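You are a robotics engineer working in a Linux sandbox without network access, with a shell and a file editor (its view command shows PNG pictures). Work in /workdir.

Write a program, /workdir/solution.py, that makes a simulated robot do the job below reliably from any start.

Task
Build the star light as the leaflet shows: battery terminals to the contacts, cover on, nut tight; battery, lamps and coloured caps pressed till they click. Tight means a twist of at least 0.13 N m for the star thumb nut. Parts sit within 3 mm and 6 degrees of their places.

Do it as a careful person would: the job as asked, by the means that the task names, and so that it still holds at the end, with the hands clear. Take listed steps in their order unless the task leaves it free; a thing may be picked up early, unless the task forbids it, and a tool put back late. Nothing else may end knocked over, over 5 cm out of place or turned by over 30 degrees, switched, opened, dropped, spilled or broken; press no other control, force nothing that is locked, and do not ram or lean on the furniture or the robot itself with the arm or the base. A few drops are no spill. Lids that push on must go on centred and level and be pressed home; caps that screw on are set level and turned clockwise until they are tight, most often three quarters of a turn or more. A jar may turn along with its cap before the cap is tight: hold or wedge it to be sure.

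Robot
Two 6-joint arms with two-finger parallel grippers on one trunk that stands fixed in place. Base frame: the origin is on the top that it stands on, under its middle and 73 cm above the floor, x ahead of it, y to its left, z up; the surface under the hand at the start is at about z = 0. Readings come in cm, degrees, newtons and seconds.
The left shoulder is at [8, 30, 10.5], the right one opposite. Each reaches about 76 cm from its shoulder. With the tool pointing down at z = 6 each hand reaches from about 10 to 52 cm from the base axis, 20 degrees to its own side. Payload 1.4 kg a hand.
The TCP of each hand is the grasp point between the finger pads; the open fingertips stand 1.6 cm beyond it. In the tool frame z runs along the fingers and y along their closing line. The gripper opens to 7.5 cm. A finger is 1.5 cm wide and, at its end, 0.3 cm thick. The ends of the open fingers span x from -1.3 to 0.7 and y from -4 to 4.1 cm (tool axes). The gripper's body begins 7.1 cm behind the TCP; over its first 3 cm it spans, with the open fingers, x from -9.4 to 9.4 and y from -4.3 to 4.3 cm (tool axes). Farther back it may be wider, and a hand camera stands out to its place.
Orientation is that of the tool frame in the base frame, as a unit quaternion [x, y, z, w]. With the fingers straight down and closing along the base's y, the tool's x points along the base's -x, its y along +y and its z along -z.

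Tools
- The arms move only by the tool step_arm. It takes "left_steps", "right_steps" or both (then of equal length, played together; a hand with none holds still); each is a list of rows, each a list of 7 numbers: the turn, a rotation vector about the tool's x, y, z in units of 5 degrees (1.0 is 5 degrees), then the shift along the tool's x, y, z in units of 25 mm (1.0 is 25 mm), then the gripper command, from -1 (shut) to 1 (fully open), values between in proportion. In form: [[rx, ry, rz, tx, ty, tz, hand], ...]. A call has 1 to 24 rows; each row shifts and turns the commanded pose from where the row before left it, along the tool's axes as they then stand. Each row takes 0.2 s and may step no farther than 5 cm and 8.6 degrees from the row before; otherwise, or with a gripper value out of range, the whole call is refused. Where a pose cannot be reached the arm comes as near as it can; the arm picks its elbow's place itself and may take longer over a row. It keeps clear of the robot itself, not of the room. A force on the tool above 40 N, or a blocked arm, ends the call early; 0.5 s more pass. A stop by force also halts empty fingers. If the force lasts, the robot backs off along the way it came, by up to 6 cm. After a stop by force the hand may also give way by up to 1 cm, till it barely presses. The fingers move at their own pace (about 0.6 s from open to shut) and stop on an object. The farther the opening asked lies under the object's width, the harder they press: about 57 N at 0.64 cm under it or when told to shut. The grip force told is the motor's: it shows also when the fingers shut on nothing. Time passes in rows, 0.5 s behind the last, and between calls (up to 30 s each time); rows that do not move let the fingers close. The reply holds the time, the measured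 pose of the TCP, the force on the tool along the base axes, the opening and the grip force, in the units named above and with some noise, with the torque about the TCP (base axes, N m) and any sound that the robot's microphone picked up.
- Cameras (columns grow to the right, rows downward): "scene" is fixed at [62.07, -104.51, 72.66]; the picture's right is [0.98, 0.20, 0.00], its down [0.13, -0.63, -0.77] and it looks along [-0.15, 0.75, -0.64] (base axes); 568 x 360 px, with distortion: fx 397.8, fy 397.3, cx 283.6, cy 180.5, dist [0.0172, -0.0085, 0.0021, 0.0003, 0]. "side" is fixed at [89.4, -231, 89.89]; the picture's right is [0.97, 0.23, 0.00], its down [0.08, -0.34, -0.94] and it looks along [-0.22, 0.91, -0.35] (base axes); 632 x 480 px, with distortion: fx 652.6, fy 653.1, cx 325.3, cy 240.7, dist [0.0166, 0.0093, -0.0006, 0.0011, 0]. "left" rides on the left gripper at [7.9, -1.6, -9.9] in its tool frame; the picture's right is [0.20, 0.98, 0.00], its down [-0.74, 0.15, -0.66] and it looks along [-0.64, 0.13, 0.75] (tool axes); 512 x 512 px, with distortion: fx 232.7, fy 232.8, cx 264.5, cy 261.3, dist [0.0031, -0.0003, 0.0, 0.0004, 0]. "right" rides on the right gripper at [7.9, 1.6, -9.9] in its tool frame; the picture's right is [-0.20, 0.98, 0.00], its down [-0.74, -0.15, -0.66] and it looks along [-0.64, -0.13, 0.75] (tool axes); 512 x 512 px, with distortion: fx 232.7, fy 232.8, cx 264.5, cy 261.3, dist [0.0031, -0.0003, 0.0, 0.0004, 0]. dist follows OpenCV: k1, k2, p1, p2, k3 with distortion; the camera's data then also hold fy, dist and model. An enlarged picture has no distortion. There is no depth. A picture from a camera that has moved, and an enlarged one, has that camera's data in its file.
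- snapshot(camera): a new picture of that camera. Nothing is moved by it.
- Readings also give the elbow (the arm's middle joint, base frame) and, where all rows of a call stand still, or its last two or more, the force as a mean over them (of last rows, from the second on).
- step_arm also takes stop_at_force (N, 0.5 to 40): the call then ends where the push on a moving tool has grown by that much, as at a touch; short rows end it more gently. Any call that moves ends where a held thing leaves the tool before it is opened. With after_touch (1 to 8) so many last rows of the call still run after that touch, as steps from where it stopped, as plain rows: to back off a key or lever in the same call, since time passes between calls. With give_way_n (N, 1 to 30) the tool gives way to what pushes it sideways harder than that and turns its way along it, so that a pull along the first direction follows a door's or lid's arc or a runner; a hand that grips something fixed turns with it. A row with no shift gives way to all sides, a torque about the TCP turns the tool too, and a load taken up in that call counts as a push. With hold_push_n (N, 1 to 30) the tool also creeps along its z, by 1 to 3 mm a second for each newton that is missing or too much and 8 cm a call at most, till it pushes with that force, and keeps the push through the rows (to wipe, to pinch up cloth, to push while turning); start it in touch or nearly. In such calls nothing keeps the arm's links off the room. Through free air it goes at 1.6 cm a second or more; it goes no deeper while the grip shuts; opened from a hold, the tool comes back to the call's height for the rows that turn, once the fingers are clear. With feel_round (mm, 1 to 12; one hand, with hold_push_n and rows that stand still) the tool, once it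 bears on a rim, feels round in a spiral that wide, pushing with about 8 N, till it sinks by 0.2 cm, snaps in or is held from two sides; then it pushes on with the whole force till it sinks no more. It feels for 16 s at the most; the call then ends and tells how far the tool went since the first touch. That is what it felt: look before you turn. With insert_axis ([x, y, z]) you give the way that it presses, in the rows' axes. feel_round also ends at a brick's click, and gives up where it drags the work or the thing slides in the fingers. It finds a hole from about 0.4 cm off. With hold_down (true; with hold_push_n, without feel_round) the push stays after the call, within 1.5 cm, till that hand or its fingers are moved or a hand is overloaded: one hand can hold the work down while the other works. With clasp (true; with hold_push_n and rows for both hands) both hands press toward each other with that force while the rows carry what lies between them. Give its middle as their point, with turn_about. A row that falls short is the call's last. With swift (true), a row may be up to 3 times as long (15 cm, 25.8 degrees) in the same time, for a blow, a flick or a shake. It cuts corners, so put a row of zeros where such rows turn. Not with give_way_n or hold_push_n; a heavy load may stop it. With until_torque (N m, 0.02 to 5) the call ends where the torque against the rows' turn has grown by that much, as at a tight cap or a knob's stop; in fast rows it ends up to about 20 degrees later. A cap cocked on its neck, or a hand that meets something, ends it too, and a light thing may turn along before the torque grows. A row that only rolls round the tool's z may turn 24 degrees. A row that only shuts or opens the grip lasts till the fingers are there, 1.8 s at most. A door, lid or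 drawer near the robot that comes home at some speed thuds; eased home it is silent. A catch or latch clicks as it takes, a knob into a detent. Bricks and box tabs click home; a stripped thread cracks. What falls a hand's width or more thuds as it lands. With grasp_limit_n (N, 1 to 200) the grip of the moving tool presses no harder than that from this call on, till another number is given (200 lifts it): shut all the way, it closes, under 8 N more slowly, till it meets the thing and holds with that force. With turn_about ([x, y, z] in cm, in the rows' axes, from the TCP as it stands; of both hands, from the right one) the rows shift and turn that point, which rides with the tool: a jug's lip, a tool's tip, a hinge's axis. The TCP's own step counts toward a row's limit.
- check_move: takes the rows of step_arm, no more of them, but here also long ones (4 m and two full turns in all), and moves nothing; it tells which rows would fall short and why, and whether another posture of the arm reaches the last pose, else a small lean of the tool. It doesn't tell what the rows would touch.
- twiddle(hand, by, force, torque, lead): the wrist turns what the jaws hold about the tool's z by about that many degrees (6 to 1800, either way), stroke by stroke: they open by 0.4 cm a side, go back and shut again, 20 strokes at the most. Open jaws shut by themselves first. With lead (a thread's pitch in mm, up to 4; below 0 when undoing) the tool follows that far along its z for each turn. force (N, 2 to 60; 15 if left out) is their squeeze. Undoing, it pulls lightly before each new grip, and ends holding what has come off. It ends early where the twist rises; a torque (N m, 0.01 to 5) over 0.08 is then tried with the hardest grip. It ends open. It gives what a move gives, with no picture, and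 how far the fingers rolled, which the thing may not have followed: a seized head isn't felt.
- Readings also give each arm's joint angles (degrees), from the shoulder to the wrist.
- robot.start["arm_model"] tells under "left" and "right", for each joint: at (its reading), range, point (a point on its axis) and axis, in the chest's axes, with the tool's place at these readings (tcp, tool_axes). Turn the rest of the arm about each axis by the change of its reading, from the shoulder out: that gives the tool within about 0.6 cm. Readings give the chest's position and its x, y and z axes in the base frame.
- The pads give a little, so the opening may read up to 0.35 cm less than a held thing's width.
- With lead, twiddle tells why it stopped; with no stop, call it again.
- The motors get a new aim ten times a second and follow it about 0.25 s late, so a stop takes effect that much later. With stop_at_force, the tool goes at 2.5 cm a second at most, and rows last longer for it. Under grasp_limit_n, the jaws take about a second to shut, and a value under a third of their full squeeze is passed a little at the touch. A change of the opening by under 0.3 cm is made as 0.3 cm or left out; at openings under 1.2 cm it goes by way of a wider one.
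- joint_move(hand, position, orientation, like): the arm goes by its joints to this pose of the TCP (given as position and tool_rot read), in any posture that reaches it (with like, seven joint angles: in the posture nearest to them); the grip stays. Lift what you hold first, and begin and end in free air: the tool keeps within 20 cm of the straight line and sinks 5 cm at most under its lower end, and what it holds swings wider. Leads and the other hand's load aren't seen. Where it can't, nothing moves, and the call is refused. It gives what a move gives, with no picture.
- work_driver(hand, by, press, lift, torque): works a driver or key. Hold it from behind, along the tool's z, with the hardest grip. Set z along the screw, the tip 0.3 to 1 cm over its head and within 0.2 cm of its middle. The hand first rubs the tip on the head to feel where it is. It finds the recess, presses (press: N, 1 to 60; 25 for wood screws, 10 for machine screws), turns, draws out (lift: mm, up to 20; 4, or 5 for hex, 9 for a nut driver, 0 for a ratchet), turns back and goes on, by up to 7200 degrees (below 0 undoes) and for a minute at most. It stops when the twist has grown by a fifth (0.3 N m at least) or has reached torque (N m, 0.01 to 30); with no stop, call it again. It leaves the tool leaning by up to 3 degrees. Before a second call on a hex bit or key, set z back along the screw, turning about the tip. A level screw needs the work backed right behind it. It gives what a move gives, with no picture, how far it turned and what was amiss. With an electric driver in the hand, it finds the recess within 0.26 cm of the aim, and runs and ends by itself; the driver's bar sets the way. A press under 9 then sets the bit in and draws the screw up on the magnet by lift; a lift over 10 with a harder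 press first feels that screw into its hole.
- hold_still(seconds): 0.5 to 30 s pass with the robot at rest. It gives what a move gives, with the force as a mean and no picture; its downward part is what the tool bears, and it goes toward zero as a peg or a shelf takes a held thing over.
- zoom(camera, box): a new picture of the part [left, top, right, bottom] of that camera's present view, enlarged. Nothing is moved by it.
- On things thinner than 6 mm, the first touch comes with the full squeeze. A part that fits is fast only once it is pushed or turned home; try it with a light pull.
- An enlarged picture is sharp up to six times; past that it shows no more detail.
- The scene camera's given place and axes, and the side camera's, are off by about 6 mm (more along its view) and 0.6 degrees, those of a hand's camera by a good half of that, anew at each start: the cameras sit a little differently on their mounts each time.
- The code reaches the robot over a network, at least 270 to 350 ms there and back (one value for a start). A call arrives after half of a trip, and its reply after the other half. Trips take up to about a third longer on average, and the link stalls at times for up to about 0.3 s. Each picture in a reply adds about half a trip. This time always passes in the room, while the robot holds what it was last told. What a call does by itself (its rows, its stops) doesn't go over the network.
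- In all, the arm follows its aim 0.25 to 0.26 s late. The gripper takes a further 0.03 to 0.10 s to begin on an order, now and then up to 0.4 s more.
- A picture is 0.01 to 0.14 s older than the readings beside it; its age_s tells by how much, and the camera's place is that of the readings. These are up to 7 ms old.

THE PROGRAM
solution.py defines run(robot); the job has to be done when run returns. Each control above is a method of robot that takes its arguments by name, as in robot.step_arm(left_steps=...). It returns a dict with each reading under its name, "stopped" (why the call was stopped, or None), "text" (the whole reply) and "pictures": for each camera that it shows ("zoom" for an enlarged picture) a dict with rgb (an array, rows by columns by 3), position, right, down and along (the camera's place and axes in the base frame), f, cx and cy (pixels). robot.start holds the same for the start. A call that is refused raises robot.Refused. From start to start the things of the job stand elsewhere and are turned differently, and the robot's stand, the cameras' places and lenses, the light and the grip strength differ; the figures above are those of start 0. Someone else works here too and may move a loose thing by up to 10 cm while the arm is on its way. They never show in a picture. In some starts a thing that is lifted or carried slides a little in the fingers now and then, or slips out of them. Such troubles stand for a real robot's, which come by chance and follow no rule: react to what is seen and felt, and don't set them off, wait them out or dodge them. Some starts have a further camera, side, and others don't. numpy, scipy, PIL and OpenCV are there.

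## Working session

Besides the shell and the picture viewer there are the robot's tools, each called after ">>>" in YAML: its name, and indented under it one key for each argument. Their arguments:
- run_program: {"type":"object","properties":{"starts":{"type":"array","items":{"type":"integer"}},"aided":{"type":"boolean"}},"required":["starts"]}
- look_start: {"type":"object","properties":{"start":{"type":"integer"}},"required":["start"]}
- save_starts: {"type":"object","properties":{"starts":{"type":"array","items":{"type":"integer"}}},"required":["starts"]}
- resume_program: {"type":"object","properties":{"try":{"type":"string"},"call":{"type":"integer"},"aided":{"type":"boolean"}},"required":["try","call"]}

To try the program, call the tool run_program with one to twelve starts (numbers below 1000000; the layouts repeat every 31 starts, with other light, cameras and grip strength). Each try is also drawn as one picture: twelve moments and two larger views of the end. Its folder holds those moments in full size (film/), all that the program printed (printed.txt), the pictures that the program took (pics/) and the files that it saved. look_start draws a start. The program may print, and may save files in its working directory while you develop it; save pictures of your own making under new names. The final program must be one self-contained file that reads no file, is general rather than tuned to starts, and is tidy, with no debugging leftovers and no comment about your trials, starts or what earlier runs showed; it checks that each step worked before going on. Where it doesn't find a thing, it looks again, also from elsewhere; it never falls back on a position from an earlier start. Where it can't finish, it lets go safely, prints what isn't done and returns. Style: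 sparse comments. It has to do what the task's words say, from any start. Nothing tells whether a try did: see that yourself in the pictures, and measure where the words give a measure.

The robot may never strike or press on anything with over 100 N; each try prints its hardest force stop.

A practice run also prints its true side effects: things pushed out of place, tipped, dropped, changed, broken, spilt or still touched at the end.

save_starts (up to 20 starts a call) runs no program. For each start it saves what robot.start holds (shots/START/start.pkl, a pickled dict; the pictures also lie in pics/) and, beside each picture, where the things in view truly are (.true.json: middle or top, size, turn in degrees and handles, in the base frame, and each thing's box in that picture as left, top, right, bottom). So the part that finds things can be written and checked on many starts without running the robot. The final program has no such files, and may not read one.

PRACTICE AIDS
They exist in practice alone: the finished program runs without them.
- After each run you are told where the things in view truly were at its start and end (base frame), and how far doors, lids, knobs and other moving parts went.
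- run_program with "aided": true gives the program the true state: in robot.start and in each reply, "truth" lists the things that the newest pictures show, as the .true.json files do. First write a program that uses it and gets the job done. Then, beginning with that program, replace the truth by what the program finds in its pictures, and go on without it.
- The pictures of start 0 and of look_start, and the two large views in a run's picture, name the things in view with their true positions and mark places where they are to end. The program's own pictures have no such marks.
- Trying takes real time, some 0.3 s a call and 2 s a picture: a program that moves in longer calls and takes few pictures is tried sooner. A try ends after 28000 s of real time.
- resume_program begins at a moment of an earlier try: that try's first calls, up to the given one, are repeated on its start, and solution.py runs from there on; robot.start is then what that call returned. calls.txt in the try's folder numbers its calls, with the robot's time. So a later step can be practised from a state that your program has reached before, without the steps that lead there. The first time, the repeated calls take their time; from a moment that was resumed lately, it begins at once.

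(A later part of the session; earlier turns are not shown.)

```bash
cd /workdir; cat src/c_vision.py; cat src/b_models.py
```

```text
# ------------------------------------------------------------------ vision

OPPONENT = np.array([[0.2, 0.2, 0.2], [0.8, -0.8, 0], [0.5, 0.5, -1]], np.float32)
UNKNOWN = (140, 135, 125)


def camera_pose(picture):
    axes = np.c_[picture["right"], picture["down"], picture["along"]]
    return pose(Rotation.from_matrix(axes).as_matrix(), picture["position"])


class View:
    """An undistorted picture with its camera's pose and the hand that is in its way."""

    def __init__(self, picture, gain=1.0):
        self.T, self.f, self.hand = camera_pose(picture), float(picture["f"]), []
        self.centre = np.array([picture["cx"], picture["cy"]], float) - 0.5
        self.rgb = (picture["rgb"][..., :3] * gain).astype(np.float32)
        if picture.get("dist") is not None:
            ideal = np.array([[self.f, 0, self.centre[0]], [0, self.f, self.centre[1]], [0, 0, 1]])
            real = ideal * [[1, 1, 1], [1, picture.get("fy", self.f) / self.f, 1], [1, 1, 1]]
            self.rgb = cv2.undistort(self.rgb, real, np.array(picture["dist"], float), None, ideal)
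        self.size = np.array(self.rgb.shape[1::-1])

    @cached_property
    def features(self):
        return self.rgb @ OPPONENT.T

    def move(self, T):
        self.T, self.hand = T @ self.T, [body.at(T @ body.T) for body in self.hand]

    def crop(self, point, span, scale):
        """The part round a point, `span` cm wide, at no more than `scale` pixels a cm."""
        shrink, view = min(1.0, scale / abs(self.scale(point))), copy.copy(self)
        half = span * abs(self.scale(point)) / 2
        low, high = (np.clip(self.project(point) + s * half, 0, self.size).astype(int) for s in (-1, 1))
        if (high - low).min() < 12:
            return None
        vars(view).pop("features", None)
        view.rgb = cv2.resize(self.rgb[low[1]:high[1], low[0]:high[0]], None, fx=shrink, fy=shrink,
                              interpolation=cv2.INTER_AREA)
        view.f, view.centre = self.f * shrink, (self.centre - low + 0.5) * shrink - 0.5
        view.size = np.array(view.rgb.shape[1::-1])
        return view

    def onto(self, pixels, height):
        """Where the rays through some pixels meet a level plane."""
        rays = self.rays(np.atleast_2d(pixels))
        return self.T[:3, 3] + rays * ((height - self.T[2, 3]) / np.minimum(rays[:, 2], -1e-3))[:, None]

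    def project(self, points):
        local = apply(inv(self.T), points)
        return local[..., :2] / np.maximum(local[..., 2:], 1e-3) * self.f + self.centre

    def rays(self, pixels):
        return np.c_[(pixels - self.centre) / self.f, np.ones(len(pixels))] @ self.T[:3, :3].T

    def inside(self, pixels, border=3):
        return ((pixels > border) & (pixels < self.size - 1 - border)).all(-1)

    def colours(self, pixels):
        return self.rgb[tuple(np.rint(pixels[:, ::-1]).astype(int).T)]

    def scale(self, point):
        return self.f / apply(inv(self.T), point)[2]

    def steepness(self, point):
        return unit(self.T[:3, 3] - point)[2]


def tone(rgb):
    """Colour coordinates in which shading counts for little: hue and saturation as a vector, and brightness."""
    rgb = np.asarray(rgb, np.float32) + 4
    total = rgb.sum(-1, keepdims=True)
    return np.concatenate([rgb[..., ::2] / total - 1 / 3, 0.06 * np.log(total)], -1)


def misfit(tones, colour, palest=0.45, deepest=1.6):
    """How far some tones lie from a colour that gloss may pale and shade may deepen."""
    own = tone(colour)
    hue = own[..., :2]
    depth = np.clip((tones[..., :2] * hue).sum(-1) / ((hue * hue).sum(-1) + 1e-6), palest, deepest)
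    return np.hypot(norm(tones[..., :2] - depth[..., None] * hue), tones[..., 2] - own[..., 2])


def cast(bodies, origin, rays):
    """For each ray the first solid met (100 * body + solid, or -1), its colour and the depth."""
    depth, owner = np.full(len(rays), np.inf), np.full(len(rays), -1)
    colour = np.tile(np.array(UNKNOWN, float), (len(rays), 1))
    square = (rays * rays).sum(1)
    for b, body in enumerate(bodies):
        o, d = apply(inv(body.T), origin), rays @ body.T[:3, :3]
        for k, solid in enumerate(body.solids):
            m = solid.middle - o
            near = np.nonzero(m @ m - (d @ m) ** 2 / square < solid.radius ** 2)[0]
            if not len(near):
                continue
            slope = d[near] @ solid.planes[:, :3].T
            t = -(solid.planes[:, :3] @ o + solid.planes[:, 3]) / np.where(np.abs(slope) < 1e-9, 1e-9, slope)
            enter, leave = np.where(slope < 0, t, -np.inf).max(1), np.where(slope >= 0, t, np.inf).min(1)
            hit = (enter < leave) & (enter > 0) & (enter < depth[near])
            at = near[hit]
            depth[at], owner[at] = enter[hit], 100 * b + k
            colour[at] = np.nan if solid.colour is None else solid.colour
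    return owner, colour, depth


def outline(body, view, others, step):
    """Visible silhouette points of a body: places, picture normals, expected contrast, origin."""
    eye, ahead = apply(inv(body.T), view.T[:3, 3]), view.T[:3, 2] @ body.T[:3, :3]
    rows = [np.zeros((0, 9))]
    for k, solid in enumerate(body.solids):
        facing = solid.sides @ np.r_[eye, 1]
        ends = solid.ends[(facing[:, 0] * facing[:, 1] < 0) & ((solid.points - eye) @ ahead > 1)[solid.ends].any(1)]
        if not solid.traced or not len(ends):
            continue
        a, b = apply(body.T, solid.points)[ends.T]
        near, far = ((e - view.T[:3, 3]) @ view.T[:3, 2] for e in (a, b))
        length = np.minimum(norm(b - a) * view.f / np.maximum((near + far) / 2, 10), 2500)
        total = np.r_[0, np.cumsum(length)]
        along = np.arange(step / 2, total[-1], step)
        e = np.searchsorted(total, along) - 1
        t = ((along - total[e]) / length[e])[:, None]
        places = a[e] + t * (b - a)[e]
        out = np.cross(places - view.T[:3, 3], (b - a)[e])
        out *= np.sign((out * (places - apply(body.T, solid.middle))).sum(1))[:, None]
        rows.append(np.c_[places, unit((out @ view.T[:3, :3])[:, :2]), np.full(len(e), k), ends[e], t])
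    rows = np.vstack(rows)
    rows = rows[view.inside(view.project(rows[:, :3]))]
    pixels, normals, n = view.project(rows[:, :3]), rows[:, 3:5], len(rows)
    rays = view.rays(np.vstack([pixels - 1.2 * normals, pixels + 1.2 * normals]))
    owner, colour, depth = cast([body] + others + view.hand, view.T[:3, 3], rays)
    contrast = (colour[n:] - colour[:n]) @ OPPONENT.T
    seen = (owner[:n] == rows[:, 5]) & (np.nan_to_num(norm(contrast)) > 10)
    seen &= (owner[n:] < 100) | (depth[n:] > depth[:n] - 1)
    return rows[seen, :3], normals[seen], contrast[seen], rows[seen, 5:]


def strips(view, pixels, normals, reach):
    """The picture across some edge points, in three strips side by side."""
    across, along = pixels[:, None] + np.arange(-reach, reach + 1)[:, None] * normals[:, None], normals[:, None, ::-1]
    return [cv2.remap(view.features, np.float32(across + along * (aside, -aside)), None, cv2.INTER_LINEAR,
                      borderMode=cv2.BORDER_REPLICATE) for aside in (-1.2, 0, 1.2)]


def edge_response(view, pixels, normals, contrast, reach, blur, shaded=False):
    """How well the picture shows the expected contrast at each offset; in shade either side may be the brighter."""
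    slope = gaussian_filter1d(sum(strips(view, pixels, normals, reach + 3)), blur, axis=1, order=1)[:, 3:-3] * blur
    expected = np.array([contrast] + [contrast * (0, 1, 1) + step * X for step in (30, -30) if shaded])[:, :, None]
    agreed = np.maximum((slope * unit(expected)).sum(-1), 0)
    return (agreed ** 3 / (norm(slope) + 1) ** 2 / np.clip(norm(expected), 20, 60)).max(0)


def nearest_edges(response, reach):
    offsets, rows = np.arange(-reach, reach + 1), np.arange(len(response))
    peak = np.zeros(response.shape, bool)
    peak[:, 1:-1] = (response[:, 1:-1] >= response[:, :-2]) & (response[:, 1:-1] > response[:, 2:])
    merit = peak * np.minimum(response, 0.9) * np.exp(-1.1 * (offsets / reach) ** 2)
    j = np.clip(merit.argmax(1), 1, 2 * reach - 1)
    a, b, c = response[rows, j - 1], response[rows, j], response[rows, j + 1]
    found = offsets[j] + np.clip(0.5 * (a - c) / np.minimum(a - 2 * b + c, -1e-6), -0.5, 0.5)
    return found, np.where(peak[rows, j] & (b > 0.12), np.minimum(b / 0.45, 1), 0)


def edge_jacobian(view, places, normals, frame):
    local = apply(inv(view.T), places)
    pull = np.c_[normals, -(normals * local[:, :2]).sum(1) / local[:, 2]] * view.f / local[:, 2:]
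    pull = pull @ view.T[:3, :3].T @ frame[:3, :3]
    return np.c_[pull, np.cross(apply(inv(frame), places), pull) * DEG]


class Fit:
    """Moves a body until its outline lies on the pictures' edges.

    sigma is the prior spread of the move in `frame`; slack that of each camera's own error.
    Reaches of 10 px and more are searched at random, shorter ones solved by least squares.
    """

    def __init__(self, body, views, others, sigma, frame=None, reaches=(24, 12, 6, 4, 3), slack=0.0, step=5,
                 shaded=False):
        frame = pose(p=body.p) if frame is None else frame
        self.T, self.support, self.count, self.information = body.T, 0.0, 0, np.zeros((6, 6))
        spread = np.r_[sigma, np.repeat([max(slack * abs(v.scale(body.p)), 1e-3) for v in views], 2)]
        x, rng = np.zeros(len(spread)), np.random.default_rng(0)
        for reach in reaches:
            rows, responses = [], []
            for k, view in enumerate(views):
                places, normals, contrast, _ = outline(body.at(self.T), view, others, step)
                if not len(places):
                    continue
                own = slice(6 + 2 * k, 8 + 2 * k)
                J = np.zeros((len(places), len(x)))
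                J[:, :6], J[:, own] = edge_jacobian(view, places, normals, frame @ shift(*x[:3])), normals
                rows.append(J)
                responses.append(edge_response(view, view.project(places) + x[own], normals, contrast, reach,
                                               1 + reach / 24, shaded))
            if sum(map(len, rows)) < 8:
                self.support = 0.0
                return
            J, response = np.vstack(rows), np.vstack(responses)
            if reach >= 10:
                x = x + self.search(J, response, reach, x, spread, rng)
            else:
                x = x + self.solve(J, response, reach, x, spread)
            self.T = frame @ twist(x) @ inv(frame) @ body.T
        self.move = x[:6]

    @staticmethod
    def search(J, response, reach, x, spread, rng):
        cover = np.linalg.inv(np.diag(spread ** -2.0) + J.T @ J / len(J) * (2.5 / reach) ** 2)
        mean, rows = np.zeros(len(x)), np.arange(len(J))
        for blur in np.array([1 / 6, 1 / 9, 1 / 14, 1 / 20]) * reach:
            merit = gaussian_filter1d(np.minimum(response, 0.6), max(blur, 0.8), axis=1) * max(blur, 1)
            merit[:, [0, -1]] = merit.mean()
            trials = mean + rng.standard_normal((700, len(x))) @ np.linalg.cholesky(cover).T
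            score = merit[rows, np.clip(np.rint(trials @ J.T).astype(int) + reach, 0, 2 * reach)].mean(1)
            best = trials[np.argsort(0.004 * (((x + trials) / spread) ** 2).sum(1) - score)[:30]]
            mean, cover = best[:8].mean(0), np.cov(best.T) + 0.05 * cover
        return mean

    def solve(self, J, response, reach, x, spread):
        found, strength = nearest_edges(response, reach)
        move, noise = np.zeros(len(x)), 1.5 * max(1.0, len(J) / 150) ** 0.5
        for _ in range(5):
            weight = strength / (1 + ((found - J @ move) / max(1.2, reach / 3)) ** 2) ** 2
            H = J.T @ (J * weight[:, None]) / noise ** 2
            move = np.linalg.solve(H + np.diag(spread ** -2.0), J.T @ (weight * found) / noise ** 2 - x / spread ** 2)
        self.support, self.count, self.information = weight.mean(), len(J), H[:6, :6]
        return move


def crispness(body, view, others):
    """The share of a body's outline along which an edge runs, however faint."""
    view = view.crop(body.p, 8, 24)
    if view is None or len((edge := outline(body, view, others, 2))[0]) < 8:
        return 0.0
    left, middle, right = (strip * (1.5, 1, 1) for strip in strips(view, view.project(edge[0]), edge[1], 6))
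    across = norm(gaussian_filter1d(left + middle + right, 1, axis=1, order=1)) / 3
    along = norm(gaussian_filter1d(left - right, 1, axis=1)) / 2.4
    ridge = across[:, 5:8] - (across[:, 3:6] + across[:, 7:10]) / 2 - 1.5 * along[:, 5:8]
    return np.clip(ridge.max(1) * 110 / max(np.median(middle[..., 0]), 30), 0, 1).mean()


def likeness(body, view, others):
    """The share of a body that is in sight, and how well the colours on and round it bear it out."""
    corners = view.project(apply(body.T, body.points))
    low, high = corners.min(0), corners.max(0)
    pixels = low + grid(*[np.linspace(-0.2, 1.2, 30)] * 2).T * (high - low)
    rays, eye = view.rays(pixels), view.T[:3, 3]
    own, colour, depth = cast([body], eye, rays)
    _, behind, other_depth = cast(others + view.hand, eye, rays)
    shown = view.inside(pixels, 1) & ~np.isnan(behind[:, 0])
    on, off = shown & (own >= 0) & (depth < other_depth), shown & (own < 0)
    if on.sum() < 15:
        return 0.0, 0.0
    seen = np.zeros((len(pixels), 3))
    seen[shown] = tone(view.colours(pixels[shown]))
    as_ground = misfit(seen, np.nan_to_num(behind), 0.8, 1.25)
    as_body, as_main = misfit(seen, colour), misfit(seen, np.median(colour[on], axis=0), 0.7)
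    agree = np.where(as_body < as_ground, np.exp(-(as_body / 0.08) ** 2), 0)[on].sum()
    spill = ((as_main < 0.6 * as_ground) & (as_main < 0.05))[off].sum()
    expected, found = ((c - c.mean(0)) @ OPPONENT.T * (1, 1, 1.5) for c in (colour[on], view.colours(pixels[on])))
    pattern = ((expected * found).mean() + 3) / ((expected ** 2).mean() + 3)
    return on.sum() / (own >= 0).sum(), agree / (on.sum() + spill) * np.clip(0.3 + 1.4 * pattern, 0.3, 1)


def mat_colours(view):
    pixels = grid(*(range(8, n - 8, 8) for n in view.size)).T
    colour = cast([KIT] + view.hand, view.T[:3, 3], view.rays(pixels))[1]
    on_mat = (colour == MAT).all(1)
    return view.colours(pixels[on_mat])


def find_kit(view):
    """The kit's pose in the base frame and the fit's support, from one picture of the whole table."""
    xs, ys, around = np.arange(-50.0, 130), np.arange(-90.0, 90), np.arange(-42.0, 43)
    pixels = view.project(np.c_[grid(xs, ys).T, np.full(len(xs) * len(ys), 2.0)]).astype(np.float32)
    pixels = pixels.reshape(len(xs), len(ys), 2)
    weights = np.float32([2, 0.5, 0.5])
    top = cv2.remap(cv2.GaussianBlur(view.features * weights, (0, 0), 1), pixels[..., 0], pixels[..., 1],
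                    cv2.INTER_LINEAR, borderMode=cv2.BORDER_REPLICATE)
    plan = np.c_[grid(around, around).T, np.full(len(around) ** 2, -1000.0)]
    drawing = np.nan_to_num(cast([KIT], 1002 * Z, plan)[1], nan=60).astype(np.float32) @ OPPONENT.T * weights
    mask = ((np.abs(plan[:, 0]) < 37) & (np.abs(plan[:, 1]) < 19)).astype(np.float32)
    shape, middle, guesses = (len(around),) * 2, len(around) // 2, []
    for yaw in range(0, 360, 4):
        turn = cv2.getRotationMatrix2D((middle, middle), yaw, 1)
        match = cv2.matchTemplate(top, cv2.warpAffine(drawing.reshape(shape + (3,)), turn, shape),
                                  cv2.TM_CCOEFF_NORMED, mask=cv2.warpAffine(mask.reshape(shape), turn, shape))
        match = np.where(np.abs(match) < 1, match, 0)
        i, j = np.unravel_index(match.argmax(), match.shape)
        guesses.append((match[i, j], pose(rot(Z, yaw), (xs[i + middle], ys[j + middle], 0))))
    guesses.sort(key=lambda guess: -guess[0])
    fits = [Fit(KIT.at(T), [view], [], [2, 2, 0.3, 0.3, 0.3, 4], reaches=(12, 6, 4, 3), step=3)
            for _, T in guesses[:10]]
    return max(((fit.T, fit.support * min(fit.count / 300, 1)) for fit in fits), key=lambda found: found[1])
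# ------------------------------------------------------------------ models

# Colours as they look once the mat is balanced to MAT.
MAT, WOOD, GOLD, WHITE = (115, 125, 128), (215, 190, 135), (185, 155, 65), (220, 220, 205)
GREY, SLATE, BLACK, METAL = (135, 137, 137), (110, 108, 103), (50, 50, 50), (141, 143, 145)
COLLAR, CREAM, BRASS = (215, 219, 217), (218, 217, 185), (186, 154, 68)
TEAL, NAVY, BAND = (77, 172, 172), (45, 105, 148), (210, 180, 65)
CAP_COLOURS = {"red": (209, 67, 58), "green": (86, 169, 89), "yellow": (224, 197, 67),
               "blue": (69, 123, 193), "pink": (208, 129, 159)}

# The kit's frame lies under the star's middle, x towards the stud, y away from the label.
BOARD_TOP, FLOOR, WALL_TOP, SOCKET_TOP, STUD_TOP = 0.9, 2.5, 3.15, 3.71, 5.7
STUD_X, SOCKET_RING = 2.8, 8.84
# The leaflet's view from above: direction of each colour's socket.
SOCKETS = {"red": 90, "green": 18, "yellow": -54, "blue": -126, "pink": 162}


class Solid:
    """A convex piece of one colour; traced pieces give edges to fit on."""

    def __init__(self, points, colour, traced=True):
        self.points, self.colour, self.traced = np.array(points, float), colour, traced
        hull = ConvexHull(self.points)
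        self.planes = np.unique(hull.equations.round(6), axis=0)
        edges = np.array([(*np.delete(corners, k), i, j)
                          for i, corners in enumerate(hull.simplices) for k, j in enumerate(hull.neighbors[i])
                          if j > i and hull.equations[i, :3] @ hull.equations[j, :3] < 0.9999])
        self.ends, self.sides = edges[:, :2], hull.equations[edges[:, 2:]]
        self.middle = self.points.mean(0)
        self.radius = norm(self.points - self.middle).max()


class Body:
    def __init__(self, solids, T=np.eye(4)):
        self.solids, self.T = solids, T

    @property
    def p(self):
        return self.T[:3, 3]

    @cached_property
    def points(self):
        return np.vstack([s.points for s in self.solids])

    def at(self, T):
        return Body(self.solids, T)


def box(x0, x1, y0, y1, z0, z1):
    return grid((x0, x1), (y0, y1), (z0, z1)).T


def lathe(profile, at=(0, 0), sides=24):
    a = np.arange(sides) * 2 * np.pi / sides
    return np.vstack([np.c_[at[0] + r * np.cos(a), at[1] + r * np.sin(a), np.full(sides, z)] for r, z in profile])


def polar(radius, angle):
    return radius * np.array([np.cos(angle * DEG), np.sin(angle * DEG)])


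def star_solids():
    rim = [polar(7.93 if k % 2 else 15.85, 90 + 36 * k) for k in range(10)]
    solids = []
    for k, a in enumerate(rim):
        b = rim[k - 1]
        n = 0.145 * unit((b - a)[::-1] * (1, -1))
        solids.append(Solid([(*(e + s * n), z) for e in (a, b) for s in (1, -1) for z in (0.97, WALL_TOP)], GOLD))
        if k % 2 == 0:
            kite = (a, b, rim[k + 1], (0, 0))
            solids.append(Solid([(*e, z) for e in kite for z in (BOARD_TOP, FLOOR)], WHITE, False))
    for angle in SOCKETS.values():
        ring = [(1.55, FLOOR), (1.55, SOCKET_TOP - 0.17), (1.38, SOCKET_TOP)]
        solids.append(Solid(lathe(ring, polar(SOCKET_RING, angle)), GREY))
    for piece in ((-3.7, 1.82, 1.365, 1.61), (-3.7, 1.82, -1.61, -1.365), (1.58, 1.82, -1.61, 1.61)):
        solids.append(Solid(box(*piece, FLOOR, 2.87), BLACK))
    return solids + [
        Solid(box(-3.7, -3.4, -1.78, 1.78, FLOOR, 3.85), None, False),
        Solid(box(-1.4, 1.4, -7.32, -5.83, FLOOR, FLOOR + 0.15), BLACK),
        Solid(lathe([(0.245, FLOOR), (0.245, STUD_TOP - 0.2), (0.15, STUD_TOP)], (STUD_X, 0), 12), (165, 165, 165))]


def board_solids():
    return [Solid(box(-33.5, 33.5, -14.7, 16.85, 0.8, BOARD_TOP), MAT),
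            Solid(box(-33.75, 33.75, -14.9, 17.05, 0, 0.8), (170, 130, 80), False),
            Solid(box(-33.4, -10.64, 10.86, 13.5, BOARD_TOP, 2.1), WOOD),
            Solid(box(22.3, 32.3, -14.3, -12.7, 0.8, BOARD_TOP + 0.01), WHITE, False),
            Solid(box(-100, 61, -41, 39, -2, 0), WOOD, False)]


def lamp_solids():
    """Round parts have their axis along z, a lamp or cap with its dome upwards."""
    dome = [(0.675, 0.56), (0.675, 0.87), (0.625, 1.1), (0.475, 1.3), (0.275, 1.42), (0.07, 1.47)]
    return [Solid(lathe([(0.375, -1.5), (0.495, -1.4), (0.495, -0.5)]), METAL),
            Solid(lathe([(0.785, -0.5), (0.785, 0.49), (0.715, 0.56)]), (195, 197, 197)), Solid(lathe(dome), CREAM)]


def cap_solids(colour):
    return [Solid(lathe([(1.915, -2.24), (1.915, 1.07), (1.61, 1.75), (0.8, 2.28)]), colour),
            Solid(lathe([(1.62, -2.26), (1.62, -2.23)]), np.multiply(colour, 0.4))]


def nut_solids():
    return [Solid(lathe([(1.178, -0.7), (1.178, 0.7)]), BRASS),
            Solid(lathe([(0.277, -0.71), (0.277, 0.71)], sides=12), (55, 40, 15))]


def battery_solids():
    """The terminals point along -x."""
    block = np.vstack([box(0.11 * x - 2.0, 2.39 - 0.11 * x, 0.11 * y - 1.3, 1.3 - 0.11 * y, 0.11 * z - 0.86,
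                           0.86 - 0.11 * z) for x, y, z in 1 - np.eye(3)])
    band = np.minimum(block[block[:, 2] > 0] * 1.004, (-1.05, 2, 2))
    studs = [Solid(lathe([(r, -2.39), (r, -2)], (0, y), 12)[:, ::-1], METAL) for r, y in ((0.4, 0.64), (0.3, -0.645))]
    return [Solid(block, NAVY), Solid(band, BAND)] + studs


def cover_solids():
    return [Solid(box(-4, 4, -2, 2, -1.15, 1.15), TEAL),
            Solid(lathe([(0.355, 1.14), (0.355, 1.16)], (STUD_X, 0), 12), (20, 45, 45))]


def finger_points(side, gap):
    """Corners of a finger's blade and of its root, in the tool's frame."""
    blade = [(0.45, 0, 1.6), (-0.55, 0, 1.6), (0.45, 0.3, 1.6), (-0.55, 0.3, 1.6), (0.55, 0.2, -3.4),
             (-5.0, 0.2, -3.4), (0.55, 1.9, -3.4), (-5.0, 1.9, -3.4)]
    root = blade[4:] + [(x, y, z) for x in (0.55, -9.5) for y in (0.4, 3.1) for z in (-5.1, -6.9)]
    return [(np.array(piece) + (0, gap / 2, 0)) * (1, side, 1) for piece in (blade, root)]


def fingertip_solids(gap):
    end, waist, root = (box(x, 0.47, *y, z, z) + (0, gap / 2, 0) for x, y, z in (
        (-0.55, (0.07, 0.27), 1.58), (-2.4, (0.1, 0.76), -0.6), (-5, (0.2, 1.8), -3.4)))
    return [Solid(np.vstack([waist, piece]) * (1, side, 1), BLACK, piece is end)
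            for piece in (end, root) for side in (1, -1)]


def hand_solids(gap):
    pieces = finger_points(1, gap) + finger_points(-1, gap) + [box(-9.5, 0.7, -4.5, 4.5, -14, -6.2)]
    return [Solid(piece, BLACK, False) for piece in pieces]


STAR, BOARD = Body(star_solids()), Body(board_solids())
KIT = Body(STAR.solids + BOARD.solids)
```

```bash
cd /workdir; cat src/h_plan.py src/g_bench.py; cat dev/t76.py; cat dev/t77.py
```

```text
# ---------------------------------------------------------------- planning

# Room left beside the part and round the fingers, and what a tight fit costs.
CLEARANCES = ((1.6, 0.6, 0.0), (1.0, 0.4, 1.0), (0.7, 0.2, 3.0), (0.45, 0.0, 7.0))
STAGES = [(-19, -5), (19, -5), (-22, -10), (22, -10), (0, -12), (-25, -3), (26, -3), (-22, 3), (23, 3), (-28, -9),
          (-16, -2), (16, -2), (0, -22), (-8, -21), (8, -21), (16, -21)]


def way_up(T):
    """Upwards, as nearly as the fingers can slide off a part."""
    return unit(Z - T[..., 2:3, 1] * T[..., :3, 1])


Grip = namedtuple("Grip", "cost T opening width direct")


class Choice:
    """For each row of tool poses: the best of them, its cost and the opening it allows.

    `dislike` gives an added cost for postures.
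    """

    def __init__(self, arm, space, T, widths, wanted=True, dislike=None):
        cost, extra = np.full(T.shape[:2], np.inf), np.zeros(T.shape[:2])
        at = np.argwhere((T[..., 2, 2] < -0.4) & (np.abs(T[..., 2, 1]) < 0.66) & np.reshape(wanted, (-1, 1)))
        q = arm.joints(T[tuple(at.T)])
        leeway = arm.leeway(q)
        at, q, leeway = (a[leeway > 1.5] for a in (at, q, leeway))
        at, q, leeway = (a[space.link_room(arm.links(q)) > 0] for a in (at, q, leeway))
        poses = T[tuple(at.T)]
        base = 6 * np.abs(poses[:, 2, 1]) + 1.5 * (1 + poses[:, 2, 2]) + (np.maximum(18 - leeway, 0) / 9) ** 2
        base += dislike(q) if dislike else effort(q, arm.q) / 300
        for opening, margin, price in CLEARANCES[::-1]:
            body_room, finger_room = space.hand_rooms(poses, widths[at[:, 0]], opening, margin)
            free = (body_room > 0.1) & (finger_room > 0.1) & (widths[at[:, 0]] + opening < FULL_OPEN + 0.3)
            free[free] = arm.admits(q[free], widths[at[free, 0]] + opening)
            at, q, poses, base = at[free], q[free], poses[free], base[free]
            cost[tuple(at.T)], extra[tuple(at.T)] = base + price + 3 * np.maximum(0.9 - body_room[free], 0), opening
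        best = np.arange(len(T)), cost.argmin(1)
        self.cost, self.T, self.widths = cost[best], T[best], widths
        self.opening = np.minimum(widths + extra[best], FULL_OPEN)

    def best(self, more=0.0):
        k = np.argmin(cost := self.cost + more)
        return k, Grip(cost[k], self.T[k], self.opening[k], self.widths[k], False)


def odd_grip(arm, space, kind, P, azimuth, dislike):
    """The best of many less tidy grips, for a part that is hard to get at: askew, or with the very fingertips."""
    R = wrist_turns(azimuth, range(-12, 66, 3), range(-48, 49, 8), range(-112, 113, 7))
    R = R[(R[:, 2, 2] < -0.4) & (np.abs(R[:, 2, 1]) < 0.66)]
    closing = R[:, :, 1] @ P[:3, :3]
    extent, askance = closing @ kind.shape.points.T, angle_between(kind.faces(closing), closing[:, None]).min(1)
    half_height, best = np.ptp(kind.shape.points @ P[2, :3]) / 2, Grip(np.inf, None, 0, 0, False)
    for (i, rise), (j, point) in itertools.product(enumerate((-0.3, 0, 0.17, 0.33)), enumerate(kind.spine)):
        across = (extent.max(1) + extent.min(1)) / 2 - closing @ point
        tips = apply(P, point) + rise * half_height * Z + across[:, None] * R[:, :, 1]
        price = 8 + askance / 5 + i * (i + 1) / 1.5 + 0.4 * j
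        T = pose(R, tips - R @ TIPS)[:, None]
        choice = Choice(arm, space, T, np.ptp(extent, axis=1), price < best.cost, dislike)
        best = min(best, choice.best(price)[1], key=lambda grip: grip.cost)
    return best
# --------------------------------------------------------- moving and looking

def wrist_turns(azimuth, tilts, sides, rolls):
    """Tool orientations as the wrist makes them: tilted outwards, sideways, and rolled."""
    tilt, side, roll = grid(tilts, sides, rolls)
    return rot(Z, azimuth) @ rot(Y, 180 - tilt) @ rot(X, side) @ rot(Z, roll)


def effort(q, other):
    return (np.abs(q - other) * (1.5, 1.5, 1, 1, 1, 0.8)).max(-1)


class Bench:
    """The working arm and what it knows of the table."""

    def __init__(self, robot):
        self.robot, self.arm = robot, Arm(robot, "right")
        self.parts = [Part(kind) for kind in (BATTERY, COVER, NUT, *[LAMP] * 5, *CAPS.values())]
        self.star, self.ground = STAR, np.zeros(CELLS, np.float32)
        self.sag, self.empty_spots, self.trail, self.perches = 0.0, [], [], []
        self.held = self.calibration = self.lookouts = self.stand = None

    def bodies(self, without=None):
        return [part.body for part in self.parts if part.body and part is not without and part is not self.held]

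    def scenery(self, without=None):
        return [self.star, BOARD, self.stand] + self.bodies(without)

    def space(self, without=None):
        return Space(self.ground, self.bodies(without))

    def azimuth(self, point):
        return heading(point - apply(inv(self.arm.kit), self.arm.base))

    def clear(self, q, space, margin):
        """Which of these postures keep the margin, with the load, from all that stands about."""
        arm, good = self.arm, self.arm.leeway(q) > -2.5
        T, gap = arm.tool(q[good]), max(arm.opening, arm.width)
        free = (np.minimum(*space.hand_rooms(T, gap, 0, margin)) > margin) & arm.admits(q[good], gap)
        free &= space.link_room(arm.links(q[good])) > 0
        if self.held:
            free &= space.room(apply(T @ self.held.in_hand, self.held.kind.skin), margin) > margin
        good[good] = free
        return good

    def route(self, start, goal):
        """Up, across and down, as low as is safe."""
        space, up, down = self.space(), self.arm.raised(start, 18), self.arm.raised(goal, 18)

        def across(a, b):
            return np.linspace(a, b, int(effort(a, b) / 1.5) + 2)

        for margin in (1.5, 0.6):
            first = [int(self.clear(path, space, margin).argmax()) for path in (up, down)]
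            for extra in (0, 3, 6, 10, 16, 24, 36):
                a, b = up[:first[0] + extra + 1], down[:first[1] + extra + 1]
                if self.clear(middle := across(a[-1], b[-1]), space, margin).all():
                    return np.vstack([a, middle, b[::-1]])
            for via in self.perches[np.argsort(effort(self.perches, up[-1]) + effort(self.perches, down[-1]))[:40]]:
                if self.clear(middle := np.vstack([across(up[-1], via), across(via, down[-1])]), space, margin).all():
                    return np.vstack([up, middle, down[::-1]])
        return None

    def travel(self, T):
        """Takes a free way to a pose; out of a corner it first goes back along the way it came."""
        arm, back = self.arm, np.array([self.arm.q, *self.trail[::-1]])
        for n in sorted({0, min(1, len(self.trail)), len(self.trail) // 2, len(self.trail)}):
            if (path := self.route(arm.tool(back[n]), T)) is not None:
                self.trail = []
                if stopped := arm.follow(np.vstack([back[1:n], path])):
                    raise Trouble(f"stopped on the way: {stopped}")
                self.trail = path
                return
        raise Trouble("no free way")

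    def viewpoints(self, target, distances, steep=50):
        """Free postures from which the hand's camera has the target above the fingers."""
        arm = self.arm
        R = wrist_turns(self.azimuth(target), range(0, 61, 15), range(-48, 49, 16), range(-105, 106, 30))
        ray = arm.mount[:3, :3] @ unit((0, -0.35, 1))
        R = R[(R @ ray)[:, 2] < -np.sin(steep * DEG)]
        q = arm.joints(np.vstack([pose(R, target - R @ (arm.mount[:3, 3] + d * ray)) for d in distances]))
        q = q[arm.leeway(q) > 3]
        return q[self.clear(q, self.space(), 3.0)]

    def in_sight(self, q, points):
        """For each posture and point, the pixels to a cm at which the camera sees it, or 0."""
        local = apply(inv(self.arm.tool(q) @ self.arm.mount), points)
        u, v = (local[..., k] / np.maximum(local[..., 2], 1e-3) for k in (0, 1))
        free = (np.abs(u) < 0.95) & (v > -1) & (v < -0.15) & (local[..., 2] > 5)
        return free * self.robot.start["pictures"][self.arm.side]["f"] / np.maximum(norm(local), 1)

    def park_other_arm(self):
        """Its fingers may start against something light, which a quick lift would fling away."""
        arm = Arm(self.robot, "left")
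        arm.follow(arm.raised(arm.T, 4.5), 0.25)
        lifted = arm.raised(arm.T, 6.5)
        arm.follow(np.vstack([lifted, np.linspace(lifted[-1], (40, 0, 80, 70, 90, 0), 30)]))

    def first_sight_of_kit(self):
        """The kit's rough pose, from a fixed camera or else from the hand's."""
        arm, fixed = self.arm, [name for name in ("scene", "side") if name in self.robot.start["pictures"]]
        T, support = find_kit(View(self.robot.start["pictures"]["scene"]))
        if support > 0.45:
            return T
        arm.follow(arm.raised(arm.T, 11))
        for q in ((-65, -10, 85, 75, 90, 0), (-20, -10, 70, 80, 50, 100), (15, 0, 65, 80, 50, 100)):
            arm.follow(np.linspace(arm.q, q, 30))
            for name in fixed + [arm.side]:
                T, support = find_kit(View(self.robot.snapshot(camera=name)["pictures"][name]))
                if support > 0.45:
                    return T
        raise Trouble("the star was not found")

    def lay_ground(self):
        self.ground[:], self.stand = 0, STAND.at(inv(self.arm.kit))
        for body in (self.star, BOARD, KEEP_OUT, self.stand):
            stamp(self.ground, body)

    def calibrate(self):
        arm = self.arm
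        self.calibration = Calibration(arm, self.first_sight_of_kit())
        self.lay_ground()
        choices = self.perches = self.viewpoints(FLOOR * Z, (27, 34), steep=48)
        taken = []
        for _ in range(min(12, len(choices))):
            novelty = np.min([norm(choices - q) for q in taken], 0) if taken else 0
            q = choices[np.argmax(novelty - 0.6 * effort(choices, arm.q))]
            self.travel(arm.tool(q))
            taken.append(q)
            self.calibration.add(arm.snapshot())
            if len(self.calibration.sights) >= 6:
                return self.lay_ground()
        raise Trouble("the star was not seen well enough")
from util import *
import itertools
def ident_all(kind, view, point, others, ground):
    scale, pixel, fits = 31 / kind.radius ** 0.8, view.project(point), []
    level, downhill = terrain(ground, point[:2], kind.radius + 0.3)
    print('terrain',level,downhill)
    leans = [np.eye(3)] if downhill is None else rot(np.cross(Z, downhill), np.array([0, 20, 48]))
    for (i,rest), (j,lean) in itertools.product(enumerate(kind.rests), enumerate(leans)):
        for yaw in kind.yaws(rest, 30):
            R = lean @ rot(Z, yaw) @ rot(rest.axis, rest.angle)
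            low = level - (kind.skin @ R[2]).min()
            T = kind.lying(R, (view.onto(pixel, low)[0])[:2], ground)
            beside_wall = T[2, 3] > low + 1.5
            T[:3, 3] = view.onto(pixel, (low if beside_wall else min(T[2, 3], low + 0.5)))[0]
            f=refit(kind, T, [view], others, ground, (20, 10, 5, 3), 0.25 * kind.radius + 0.2, 15, scale);f.tag=(i,j,yaw)
            fits.append(f)
    fits.sort(key=lambda fit: -fit.merit)
    return fits
if __name__=='__main__':
  ims=[]
  for f in sys.argv[1:]:
    v=loadview(f);d=v.d;kind={k.name:k for k in [LAMP,NUT,BATTERY,COVER,*CAPS.values()]}[d['kind']]
    others=[STAR,BOARD];p=d['start'][:3,3]
    g=np.zeros(CELLS,np.float32)
    for b in others: stamp(g,b)
    fits=ident_all(kind,v,p,others,g)
    for x in fits[:6]: print(x.tag,round(x.merit,2),round(x.support,2),x.T[:3,3],x.T[:3,2])
    print('cands',candidates(v,[kind],others,g))
    ims+= [cv2.resize(draw(v,[kind.shape.at(x.T)],others),(300,300)) for x in fits[:4]]
  cv2.imwrite('/workdir/m.png',np.vstack([np.hstack(ims[i:i+4]) for i in range(0,len(ims),4)]))
from t76 import *
ims=[]
for f in sys.argv[1:]:
    v=loadview(f);d=v.d;kind=CAPS[d['kind'].split()[0]]
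    others=[STAR,BOARD];p=d['start'][:3,3]
    g=np.zeros(CELLS,np.float32)
    for b in others: stamp(g,b)
    keep=kind.rests;best=[]
    for a in (90,105,115,125,135,145,155,165):
        kind.rests=[Rest(Y,a)];x=identify(kind,v,p,others,g);print(a,round(x.merit,2),round(x.support,2),x.T[:3,3],x.T[:3,2]);best.append(x)
    kind.rests=keep;best.sort(key=lambda x:-x.merit)
    ims+= [cv2.resize(draw(v,[kind.shape.at(x.T)],others),(300,300)) for x in best[:2]]
cv2.imwrite('/workdir/m.png',np.hstack(ims))
```

```bash
cd /workdir; cat src/k_fit.py src/l_job.py
```

```text
# ------------------------------------------------------------ fitting parts

# The nut is turned in strokes from this roll of the wrist. The torque read includes the wrist's own friction.
FIRST_ROLL, STROKE, TIGHT = -100, 205, 0.28
# Where the battery is set on, from its place; a little to the rear its terminals clear the contact block.
PECKS = (0.13, 0), (0.13, 0.13), (0.13, -0.13), (0.28, 0), (0, 0), (0.13, 0)


def unwound(q):
    return np.abs(q[:, 5] - FIRST_ROLL) / 10


class Fitter(Handler):
    """Brings parts to their places on the star and makes them fast."""

    def move_star(self, T):
        T = pose(rot(Z, heading(T[:3, 0])), (*T[:2, 3], 0))
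        for part in self.parts:
            if part.place is not None:
                part.put(T @ inv(self.star.T) @ part.body.T)
        self.star = STAR.at(T)
        self.lay_ground()

    def sight(self, place):
        """Where a place lies as seen from here, and a close picture of it. The star may have slid on its board."""
        arm, whole = self.arm, self.arm.snapshot()
        load = [self.held.kind.shape.at(arm.T @ self.held.in_hand)] if self.held else []
        others = self.scenery()[1:] + load
        fit = Fit(self.star, [whole], others, [0.4, 0.4, 0.1, 0.3, 0.3, 1.5], reaches=(12, 6, 4), step=4)
        if fit.support < 0.5:
            fit = Fit(self.star, [whole], others, [2, 2, 0.1, 0.3, 0.3, 10], reaches=(60, 40, 24, 12, 6, 4), step=4)
        if fit.support < 0.45:
            raise Trouble("the star was not seen")
        self.move_star(fit.T)
        point = apply(self.star.T, place[:3, 3])
        close = arm.zoom(point, 11)
        fit = Fit(STAR.at(fit.T), [whole, close.crop(point, 12, 35)], self.scenery()[1:] + load,
                  [0.15, 0.15, 0.1, 0.4, 0.4, 0.4], pose(p=point), (5, 4, 3), step=4)
        log('sight', round(fit.support, 2), fit.count, untwist(fit.T)); dump(close, 'sight', [STAR.at(fit.T)], self.scenery()[1:] + load)  #DBG
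        return fit.T @ place, close

    def awkwardness(self, place, space):
        """How hard a socket is to reach with a lamp that was taken up lying, and so is held slantwise."""
        slantwise = self.final_grips(LAMP) & (np.abs(LAMP.grips[:, 2, 0] - 0.7) < 0.1)
        return np.minimum(self.grips_at(LAMP, self.goal(place), space, slantwise).cost[slantwise], 12).mean()

    def choose_place(self):
        """The free place for the held part and the way to hold it there; a lamp held upright takes a hard one."""
        kind, space, options = self.held.kind, self.space(), []
        for place, slack in itertools.product(self.free_places(kind), (0, 0.3) if kind.is_round else (0,)):
            grip = self.holding_at(shift(z=slack) @ self.goal(place), space, unwound if kind is NUT else None)
            cost = grip.cost + 10 * slack - (0.6 * self.awkwardness(place, space) if kind is LAMP else 0)
            options.append((cost, place, grip._replace(T=shift(z=-slack) @ inv(SHORT) @ grip.T)))
        log('bring', kind.name, np.array([o[0] for o in options]), min(options, key=lambda o: o[0])[2].T[:3, 2])  #DBG
        return min(options, key=lambda option: option[0])[1:]

    def bring(self):
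        """Holds the part above a free place; returns that, the tool's pose with the part seated, and the opening."""
        arm, part = self.arm, self.held
        kind = part.kind
        for _ in range(4):
            place, grip = self.choose_place()
            if not np.isfinite(grip.cost):
                return None
            T, before = grip.T, part.in_hand
            if norm(untwist(inv(self.above(T, kind.hover)) @ arm.T) / (1.5, 1.5, 1.5, 12, 12, 12)) > 1:
                self.travel(self.above(T, kind.hover + 0.8))
            arm.aim(self.above(T, kind.hover), before[:3, 3])
            self.look_in_hand()
            if norm((part.in_hand - before)[:3, 3]) < 0.5 and angle_between(before[:3, 2], part.in_hand[:3, 2]) < 6:
                break
        P = inv(self.star.T @ place) @ T @ before
        P = self.sight(place)[0] @ P
        if kind.is_round:
            held = T[:3, :3] @ part.in_hand[:3, :3]
            P = pose(swing(held[:, 2], P[:3, 2]) @ held, P[:3, 3])
        return place, P @ inv(part.in_hand), grip.opening

    def clicked(self):
        return self.arm.heard.rfind("snap") > self.arm.heard.rfind("pop")

    def plunge(self, T, tip):
        """Takes the held part straight down from just over its place, till it bears on something."""
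        arm, entry = self.arm, self.held.kind.entry
        if not arm.dip(shift(z=entry) @ T, tip, 0.5, stop_at_force=8):
            height = entry - 0.5
            while height > 0.3 and arm.height_over(T, tip) < height + 0.4:
                log('  sink', round(height, 1), arm.miss(T, tip), round(arm.height_over(T, tip), 2), arm.reading('ft_force'))  #DBG
                height -= 0.35
                if arm.aim(shift(z=height) @ T, tip, stop_at_force=8):
                    break
        log('  dipped', arm.miss(T, tip), round(arm.height_over(T, tip), 2), arm.reading('ft_force'))  #DBG
        if arm.height_over(T, tip) < entry + 0.9:
            arm.push(5)
        log('  sunk', arm.miss(T, tip), round(arm.height_over(T, tip), 2), arm.reading('ft_force'))  #DBG

    def peck(self, T, tip):
        """Sets the battery on, at one spot after the other, till it sinks into its bay, and presses it."""
        arm = self.arm
        for n, spot in enumerate(PECKS, 1):
            arm.aim(shift(*spot, BATTERY.entry + 0.45) @ T, tip)
            self.plunge(shift(*spot) @ T, tip)
            self.check_grip()
            if arm.height_over(T, tip) < (BATTERY.inside if n < len(PECKS) else BATTERY.entry):
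                self.press((10, 17, 24))
            log('  pecked', spot, arm.miss(T, tip), round(arm.height_over(T, tip), 2))  #DBG
            if self.clicked() or arm.height_over(T, tip) < 0.1:
                return True
        return False

    def sink(self, T):
        """Lowers the held part into its place; on a rim it feels its way in."""
        arm, kind = self.arm, self.held.kind
        tip, arm.heard = apply(self.held.in_hand, kind.tip), ""
        if not self.lower(T, tip, np.linspace(kind.hover, kind.entry + 0.4, int(kind.hover - kind.entry) + 2)[1:], 9):
            return False
        if kind is BATTERY:
            return self.peck(T, tip)
        self.plunge(T, tip)
        for width in (3.5,) if kind is LAMP else (2.5, 4):
            if not kind.inside < arm.height_over(T, tip) < kind.entry + 0.9 or self.clicked() or arm.width < EMPTY:
                break
            if not arm.push(8, 3, feel_round=width) and kind is LAMP:
                return self.clicked()
            log('  felt', arm.miss(T, tip), round(arm.height_over(T, tip), 2), arm.reading('ft_force'))  #DBG
        self.check_grip()
        return arm.height_over(T, tip) < kind.inside + 0.15 or self.clicked()

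    def press(self, forces=(10, 17, 24, 30, 30)):
        """Presses ever harder till the part clicks."""
        for force in forces:
            if self.clicked() or self.arm.push(force):
                break
            log('  press', force, self.arm.T[:3, 3], self.arm.reading('ft_force'), self.arm.width)  #DBG
        self.arm.push(2, 3)
        return self.clicked()

    def check_seat(self, part):
        """Looks whether a part is in its place; returns that place as seen from here."""
        goal, view = self.sight(part.place)
        kind, others = part.kind, self.scenery(part)
        views = [view.crop(goal[:3, 3], 2 * kind.radius + 4, 45 / kind.radius ** 0.7)]
        fit = rated(Fit(kind.shape.at(goal), views, others, [0.2, 0.2, 0.2, 3, 3, 3], reaches=(16, 8, 4, 3), step=4),
                    kind, views, others)
        off = untwist(inv(goal) @ fit.T)
        log('sits', kind.name, round(fit.merit, 2), round(fit.support, 2), off); dump(view, 'sits', [kind.shape.at(fit.T)], others)  #DBG
        if fit.merit < 0.25 or norm(off[:2]) > 0.4 or norm(off[3:5]) > 10:
            part.place = None
            self.confirm(part)
            raise Trouble(f"the {kind.name} does not sit right")
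        return goal

    def leave(self, part, opening, home):
        """Lets go of a part in its place and checks it."""
        self.let_go(opening)
        self.check_seat(part)
        if not (home or self.clicked()):
            raise Trouble(f"the {part.kind.name} is not home")
        part.fitted = True

    def fit(self):
        """Puts the held part in its place; tells whether that could be tried in this grip."""
        part = self.held
        part.tries += 1
        if part.tries > (1 if part.kind is LAMP else 3) or not (brought := self.bring()):
            return False
        kind, (place, T, opening) = part.kind, brought
        if not self.sink(T):
            raise Trouble(f"the {kind.name} did not go in")
        part.place = place
        part.put(self.star.T @ place)
        if kind is NUT:
            self.leave(part, 4, self.tighten(part))
        elif kind in (BATTERY, COVER) or self.clicked():
            self.leave(part, opening, kind is not BATTERY)
        elif kind is LAMP and T[2, 2] < -0.94:
            self.leave(part, opening, self.press())
        else:
            self.let_go(opening)
        return True

    def make_fast(self, part):
        """Finishes a part that stands loose in its place."""
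        if part.kind is NUT:
            self.take_hold(part, NUT.squeeze, unwound)
            self.leave(part, 4, self.tighten(part))
        elif part.kind is LAMP and part.failures % 3 != 1:
            opening, space = self.take_hold(part, 35), self.space()
            hardest = max((self.awkwardness(place, space) for place in self.free_places(LAMP)), default=0)
            if not self.clicked() and hardest > self.awkwardness(part.place, space) + 3:
                part.place = part.body = None
                self.lift(4)
            else:
                self.leave(part, opening, self.press())
        else:
            self.press_with_tips(part)

    def take_hold(self, part, squeeze, dislike=None):
        """Grips from above a part that stands in its place; returns the opening that there is room for."""
        arm, kind, P = self.arm, part.kind, self.star.T @ part.place
        upright = self.final_grips(kind) & (kind.grips[:, 2, 2] < -0.95)
        choice = self.grips_at(kind, P, self.space(part), upright, dislike)
        grip = choice.best(kind.grip_costs - 10 * choice.T[:, 2, 2] ** 2 - 3 * choice.T[:, 2, 3])[1]
        if not np.isfinite(grip.cost):
            raise Trouble(f"no grip on the {kind.name}")
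        arm.opening = grip.opening
        self.travel(self.above(grip.T, 4))
        seen = shift(z=0.2) @ self.check_seat(part)
        self.grasp(part, grip._replace(T=part.body.T @ inv(P) @ grip.T), seen @ inv(part.body.T), squeeze)
        return grip.opening

    def press_with_tips(self, part):
        arm, kind = self.arm, part.kind
        leans = np.array([np.eye(3)] + [rot(axis, angle) for axis in (X, Y) for angle in (12, -12)])
        turns = (rot(Z, np.arange(0, 10 if kind.is_round else 360, 10))[:, None] @ leans).reshape(-1, 3, 3)
        touches = pose(turns @ rot(X, 180), kind.shape.points[:, 2].max() * Z) @ pose(p=-TIPS)
        choice = Choice(arm, self.space(part), kind.tools(self.goal(part.place), touches), np.zeros(len(touches)))
        touch = choice.best(-30 * choice.T[:, 2, 2] ** 2)[1]
        if not np.isfinite(touch.cost):
            raise Trouble(f"no way to press the {kind.name}")
        T, arm.opening = inv(self.goal(part.place)) @ touch.T, 0
        self.travel(self.above(touch.T, 2.5))
        T = self.check_seat(part) @ T
        self.lower(T, TIPS, (1.3, 0.5))
        home = self.press()
        log('  pressed', arm.miss(T, TIPS))  #DBG
        if not home and part.failures % 3 == 2:
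            part.place = None
            raise Trouble(f"the {kind.name} did not click")
        self.leave(part, 0, home)

    def stroke(self, T, axis):
        """Turns the gripped nut clockwise; the push keeps the star from turning along. Tells if it is tight."""
        arm, angles = self.arm, np.linspace(0, STROKE, 42)
        arm.push(6, 4)
        T = shift(z=arm.miss(T, PADS)[2]) @ T
        path = arm.joints(pose(p=axis) @ pose(rot(Z, -angles)) @ pose(p=-axis) @ T, True)
        stopped = arm.follow(path[1:], until_torque=0.18, hold_push_n=6)
        log('  stroke', arm.miss(T, PADS), arm.reading('torque'), arm.width, arm.q[5])  #DBG
        for _ in range(8 if stopped and arm.width > EMPTY else 0):
            arm.send([(0, 0, 0, 0, 0, 3)] + [(0,) * 6] * 2, hold_push_n=6)
            log('  twist', arm.reading('torque'), arm.width, arm.q[5])  #DBG
            if arm.reading("torque")[2] > TIGHT:
                return True
        return False

    def tighten(self, nut):
        arm = self.arm
        R = self.holding_at(self.goal(nut.place), self.space(), unwound).T[:3, :3]
        R = rot(Z, heading(R[:, 0])) @ rot(X, 180)
        for _ in range(20):
            T = arm.T
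            if self.stroke(T, apply(T, nut.in_hand[:3, 3])):
                return True
            arm.set_opening(4)
            self.held, nut.in_hand = None, shift(*nut.in_hand[:2, 3], 1.25)
            T = pose(R, nut.body.p) @ inv(nut.in_hand)
            T[2, 3] = nut.place[2, 3] + 1.25
            angles = np.linspace((heading(R[:, 0]) - heading(arm.T[:3, 0])) % 360, 0, 42)
            arm.follow(arm.joints(pose(p=nut.body.p) @ pose(rot(Z, -angles)) @ pose(p=-nut.body.p) @ T, True))
            T = pose(R, self.sight(nut.place)[0][:3, 3]) @ inv(nut.in_hand)
            arm.aim(T, PADS)
            log('  regrip', arm.miss(T, PADS))  #DBG
            arm.set_opening(0, grasp_limit_n=NUT.squeeze)
            if arm.width < 1.8:
                raise Trouble("the nut was not gripped")
            self.held = nut
        return False
# ---------------------------------------------------------------- the job

class Builder(Fitter):
    """Works through the leaflet's steps."""

    def too_far(self, part, grip):
        distance = norm((apply(self.arm.kit, part.body.p) - self.arm.base)[:2])
        return distance > 66 and grip.cost + 3 * part.failures > 21 and part.times_drawn < 4 + part.failures

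    def easiest(self, parts):
        """The part to take up next and the grip on it; it may be one that lies in the way of these."""
        grips = [self.plan(part, self.space(part)) for part in parts]
        k = np.argmin([grip.cost + 3 * part.failures for part, grip in zip(parts, grips)])
        part = self.current = parts[k]
        log('CHOOSE', part.kind.name, np.array([grip.cost for grip in grips]))  #DBG
        if np.isfinite(grips[k].cost) or self.too_far(part, grips[k]):
            return part, grips[k]
        alone = self.plan(part, Space(self.ground, [other.body for other in self.parts if other.fitted]))
        for other in self.loose() if np.isfinite(alone.cost) else []:
            rooms = Space(0 * self.ground, [other.body]).hand_rooms(alone.T, alone.width, 1.0, 0.4)
            in_the_way = other is not part and min(rooms) < 0.1
            if in_the_way and np.isfinite((grip := self.plan(other, self.space(other))).cost):
                return other, grip
        part.body = None
        raise Trouble(f"no grip on the {part.kind.name}")

    def advance(self, todo):
        """Does the next thing that one of these parts needs."""
        if self.held:
            if self.held not in todo or not self.fit():
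                self.set_down()
        elif lost := [part for part in self.missing() if not part.searched]:
            self.survey(lambda: all(part.body for part in lost), 5)
            for part in lost:
                part.searched = not part.body
        elif placed := [part for part in todo if part.place is not None]:
            self.current = placed[0]
            self.make_fast(placed[0])
        elif seen := [part for part in todo if part.body]:
            part, grip = self.easiest(seen)
            if self.too_far(part, grip):
                self.draw_nearer(part)
            elif not self.pick(part, grip) or part not in todo:
                self.set_down()
        else:
            self.survey(lambda: any(part.body for part in todo))
            if not any(part.body for part in todo):
                self.empty_spots.clear()
                raise Trouble(f"the {todo[0].kind.name} was not found")

    def recover(self):
        """Gets the hand free after a step went wrong."""
        arm, part = self.arm, self.held
        arm.send(np.zeros((4, 6)))
        if part and (arm.width < EMPTY or part.place is not None):
            if part.place is None:
                part.last_seen = apply(arm.T, PADS)
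            self.held = None
        if not self.held and arm.opening == 0 and arm.width > EMPTY:
            arm.set_opening(min(arm.width + 1, FULL_OPEN))
        if (height := apply(arm.T, TIPS)[2]) < 9:
            self.lift(min(10 - height, 4.5))

    def complete(self, group):
        troubles = 0
        for _ in range(12 * len(group) + 12):
            todo = [part for part in group if not part.fitted]
            if not todo:
                return
            self.current = self.held or todo[0]
            try:
                self.advance(todo)
                checkpoint(self, [p.kind.name for p in self.parts if p.fitted][-1:])  #DBG
            except (Trouble, ValueError) as trouble:
                log('TROUBLE', trouble); isinstance(trouble, Trouble) or print(__import__('traceback').format_exc())  #DBG
                print(f"Setback: {trouble}.")
                troubles += 1
                self.current.failures += 1
                self.recover()
                if troubles > 5 + 2 * len(group):
                    raise
        raise Trouble(f"the {self.current.kind.name} could not be brought to its place")

    def build(self):
        self.park_other_arm()
        self.calibrate()
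        self.survey(lambda: not self.missing())
        checkpoint(self, 'surveyed')  #DBG
        self.assemble()

    def assemble(self):
        for kinds in ([BATTERY], [COVER], [NUT], [LAMP], CAPS.values()):
            self.complete([part for part in self.parts if part.kind in kinds])

    def withdraw(self):
        """Lays down what is still held and takes the hand clear of the work."""
        arm = self.arm
        for _ in range(3 if len(self.perches) else 0):
            try:
                if self.held:
                    self.set_down()
                return self.travel(arm.tool(self.perches[effort(self.perches, arm.q).argmin()]))
            except Trouble:
                self.recover()
        if self.held:
            arm.go(shift(z=-arm.T[2, 3]) @ arm.T, stop_at_force=8)
            self.let_go(arm.width + 1)


def run(robot):
    builder = Builder(robot)
    robot.bench = builder  #DBG
    try:
        builder.build()
    except (Trouble, ValueError) as trouble:
        print(f"Stopped: {trouble}.")
    finally:
        builder.withdraw()
    left = [part.kind.name for part in builder.parts if not part.fitted]
    print(f"Not fitted: {', '.join(left)}." if left else "The star light is built.")
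```

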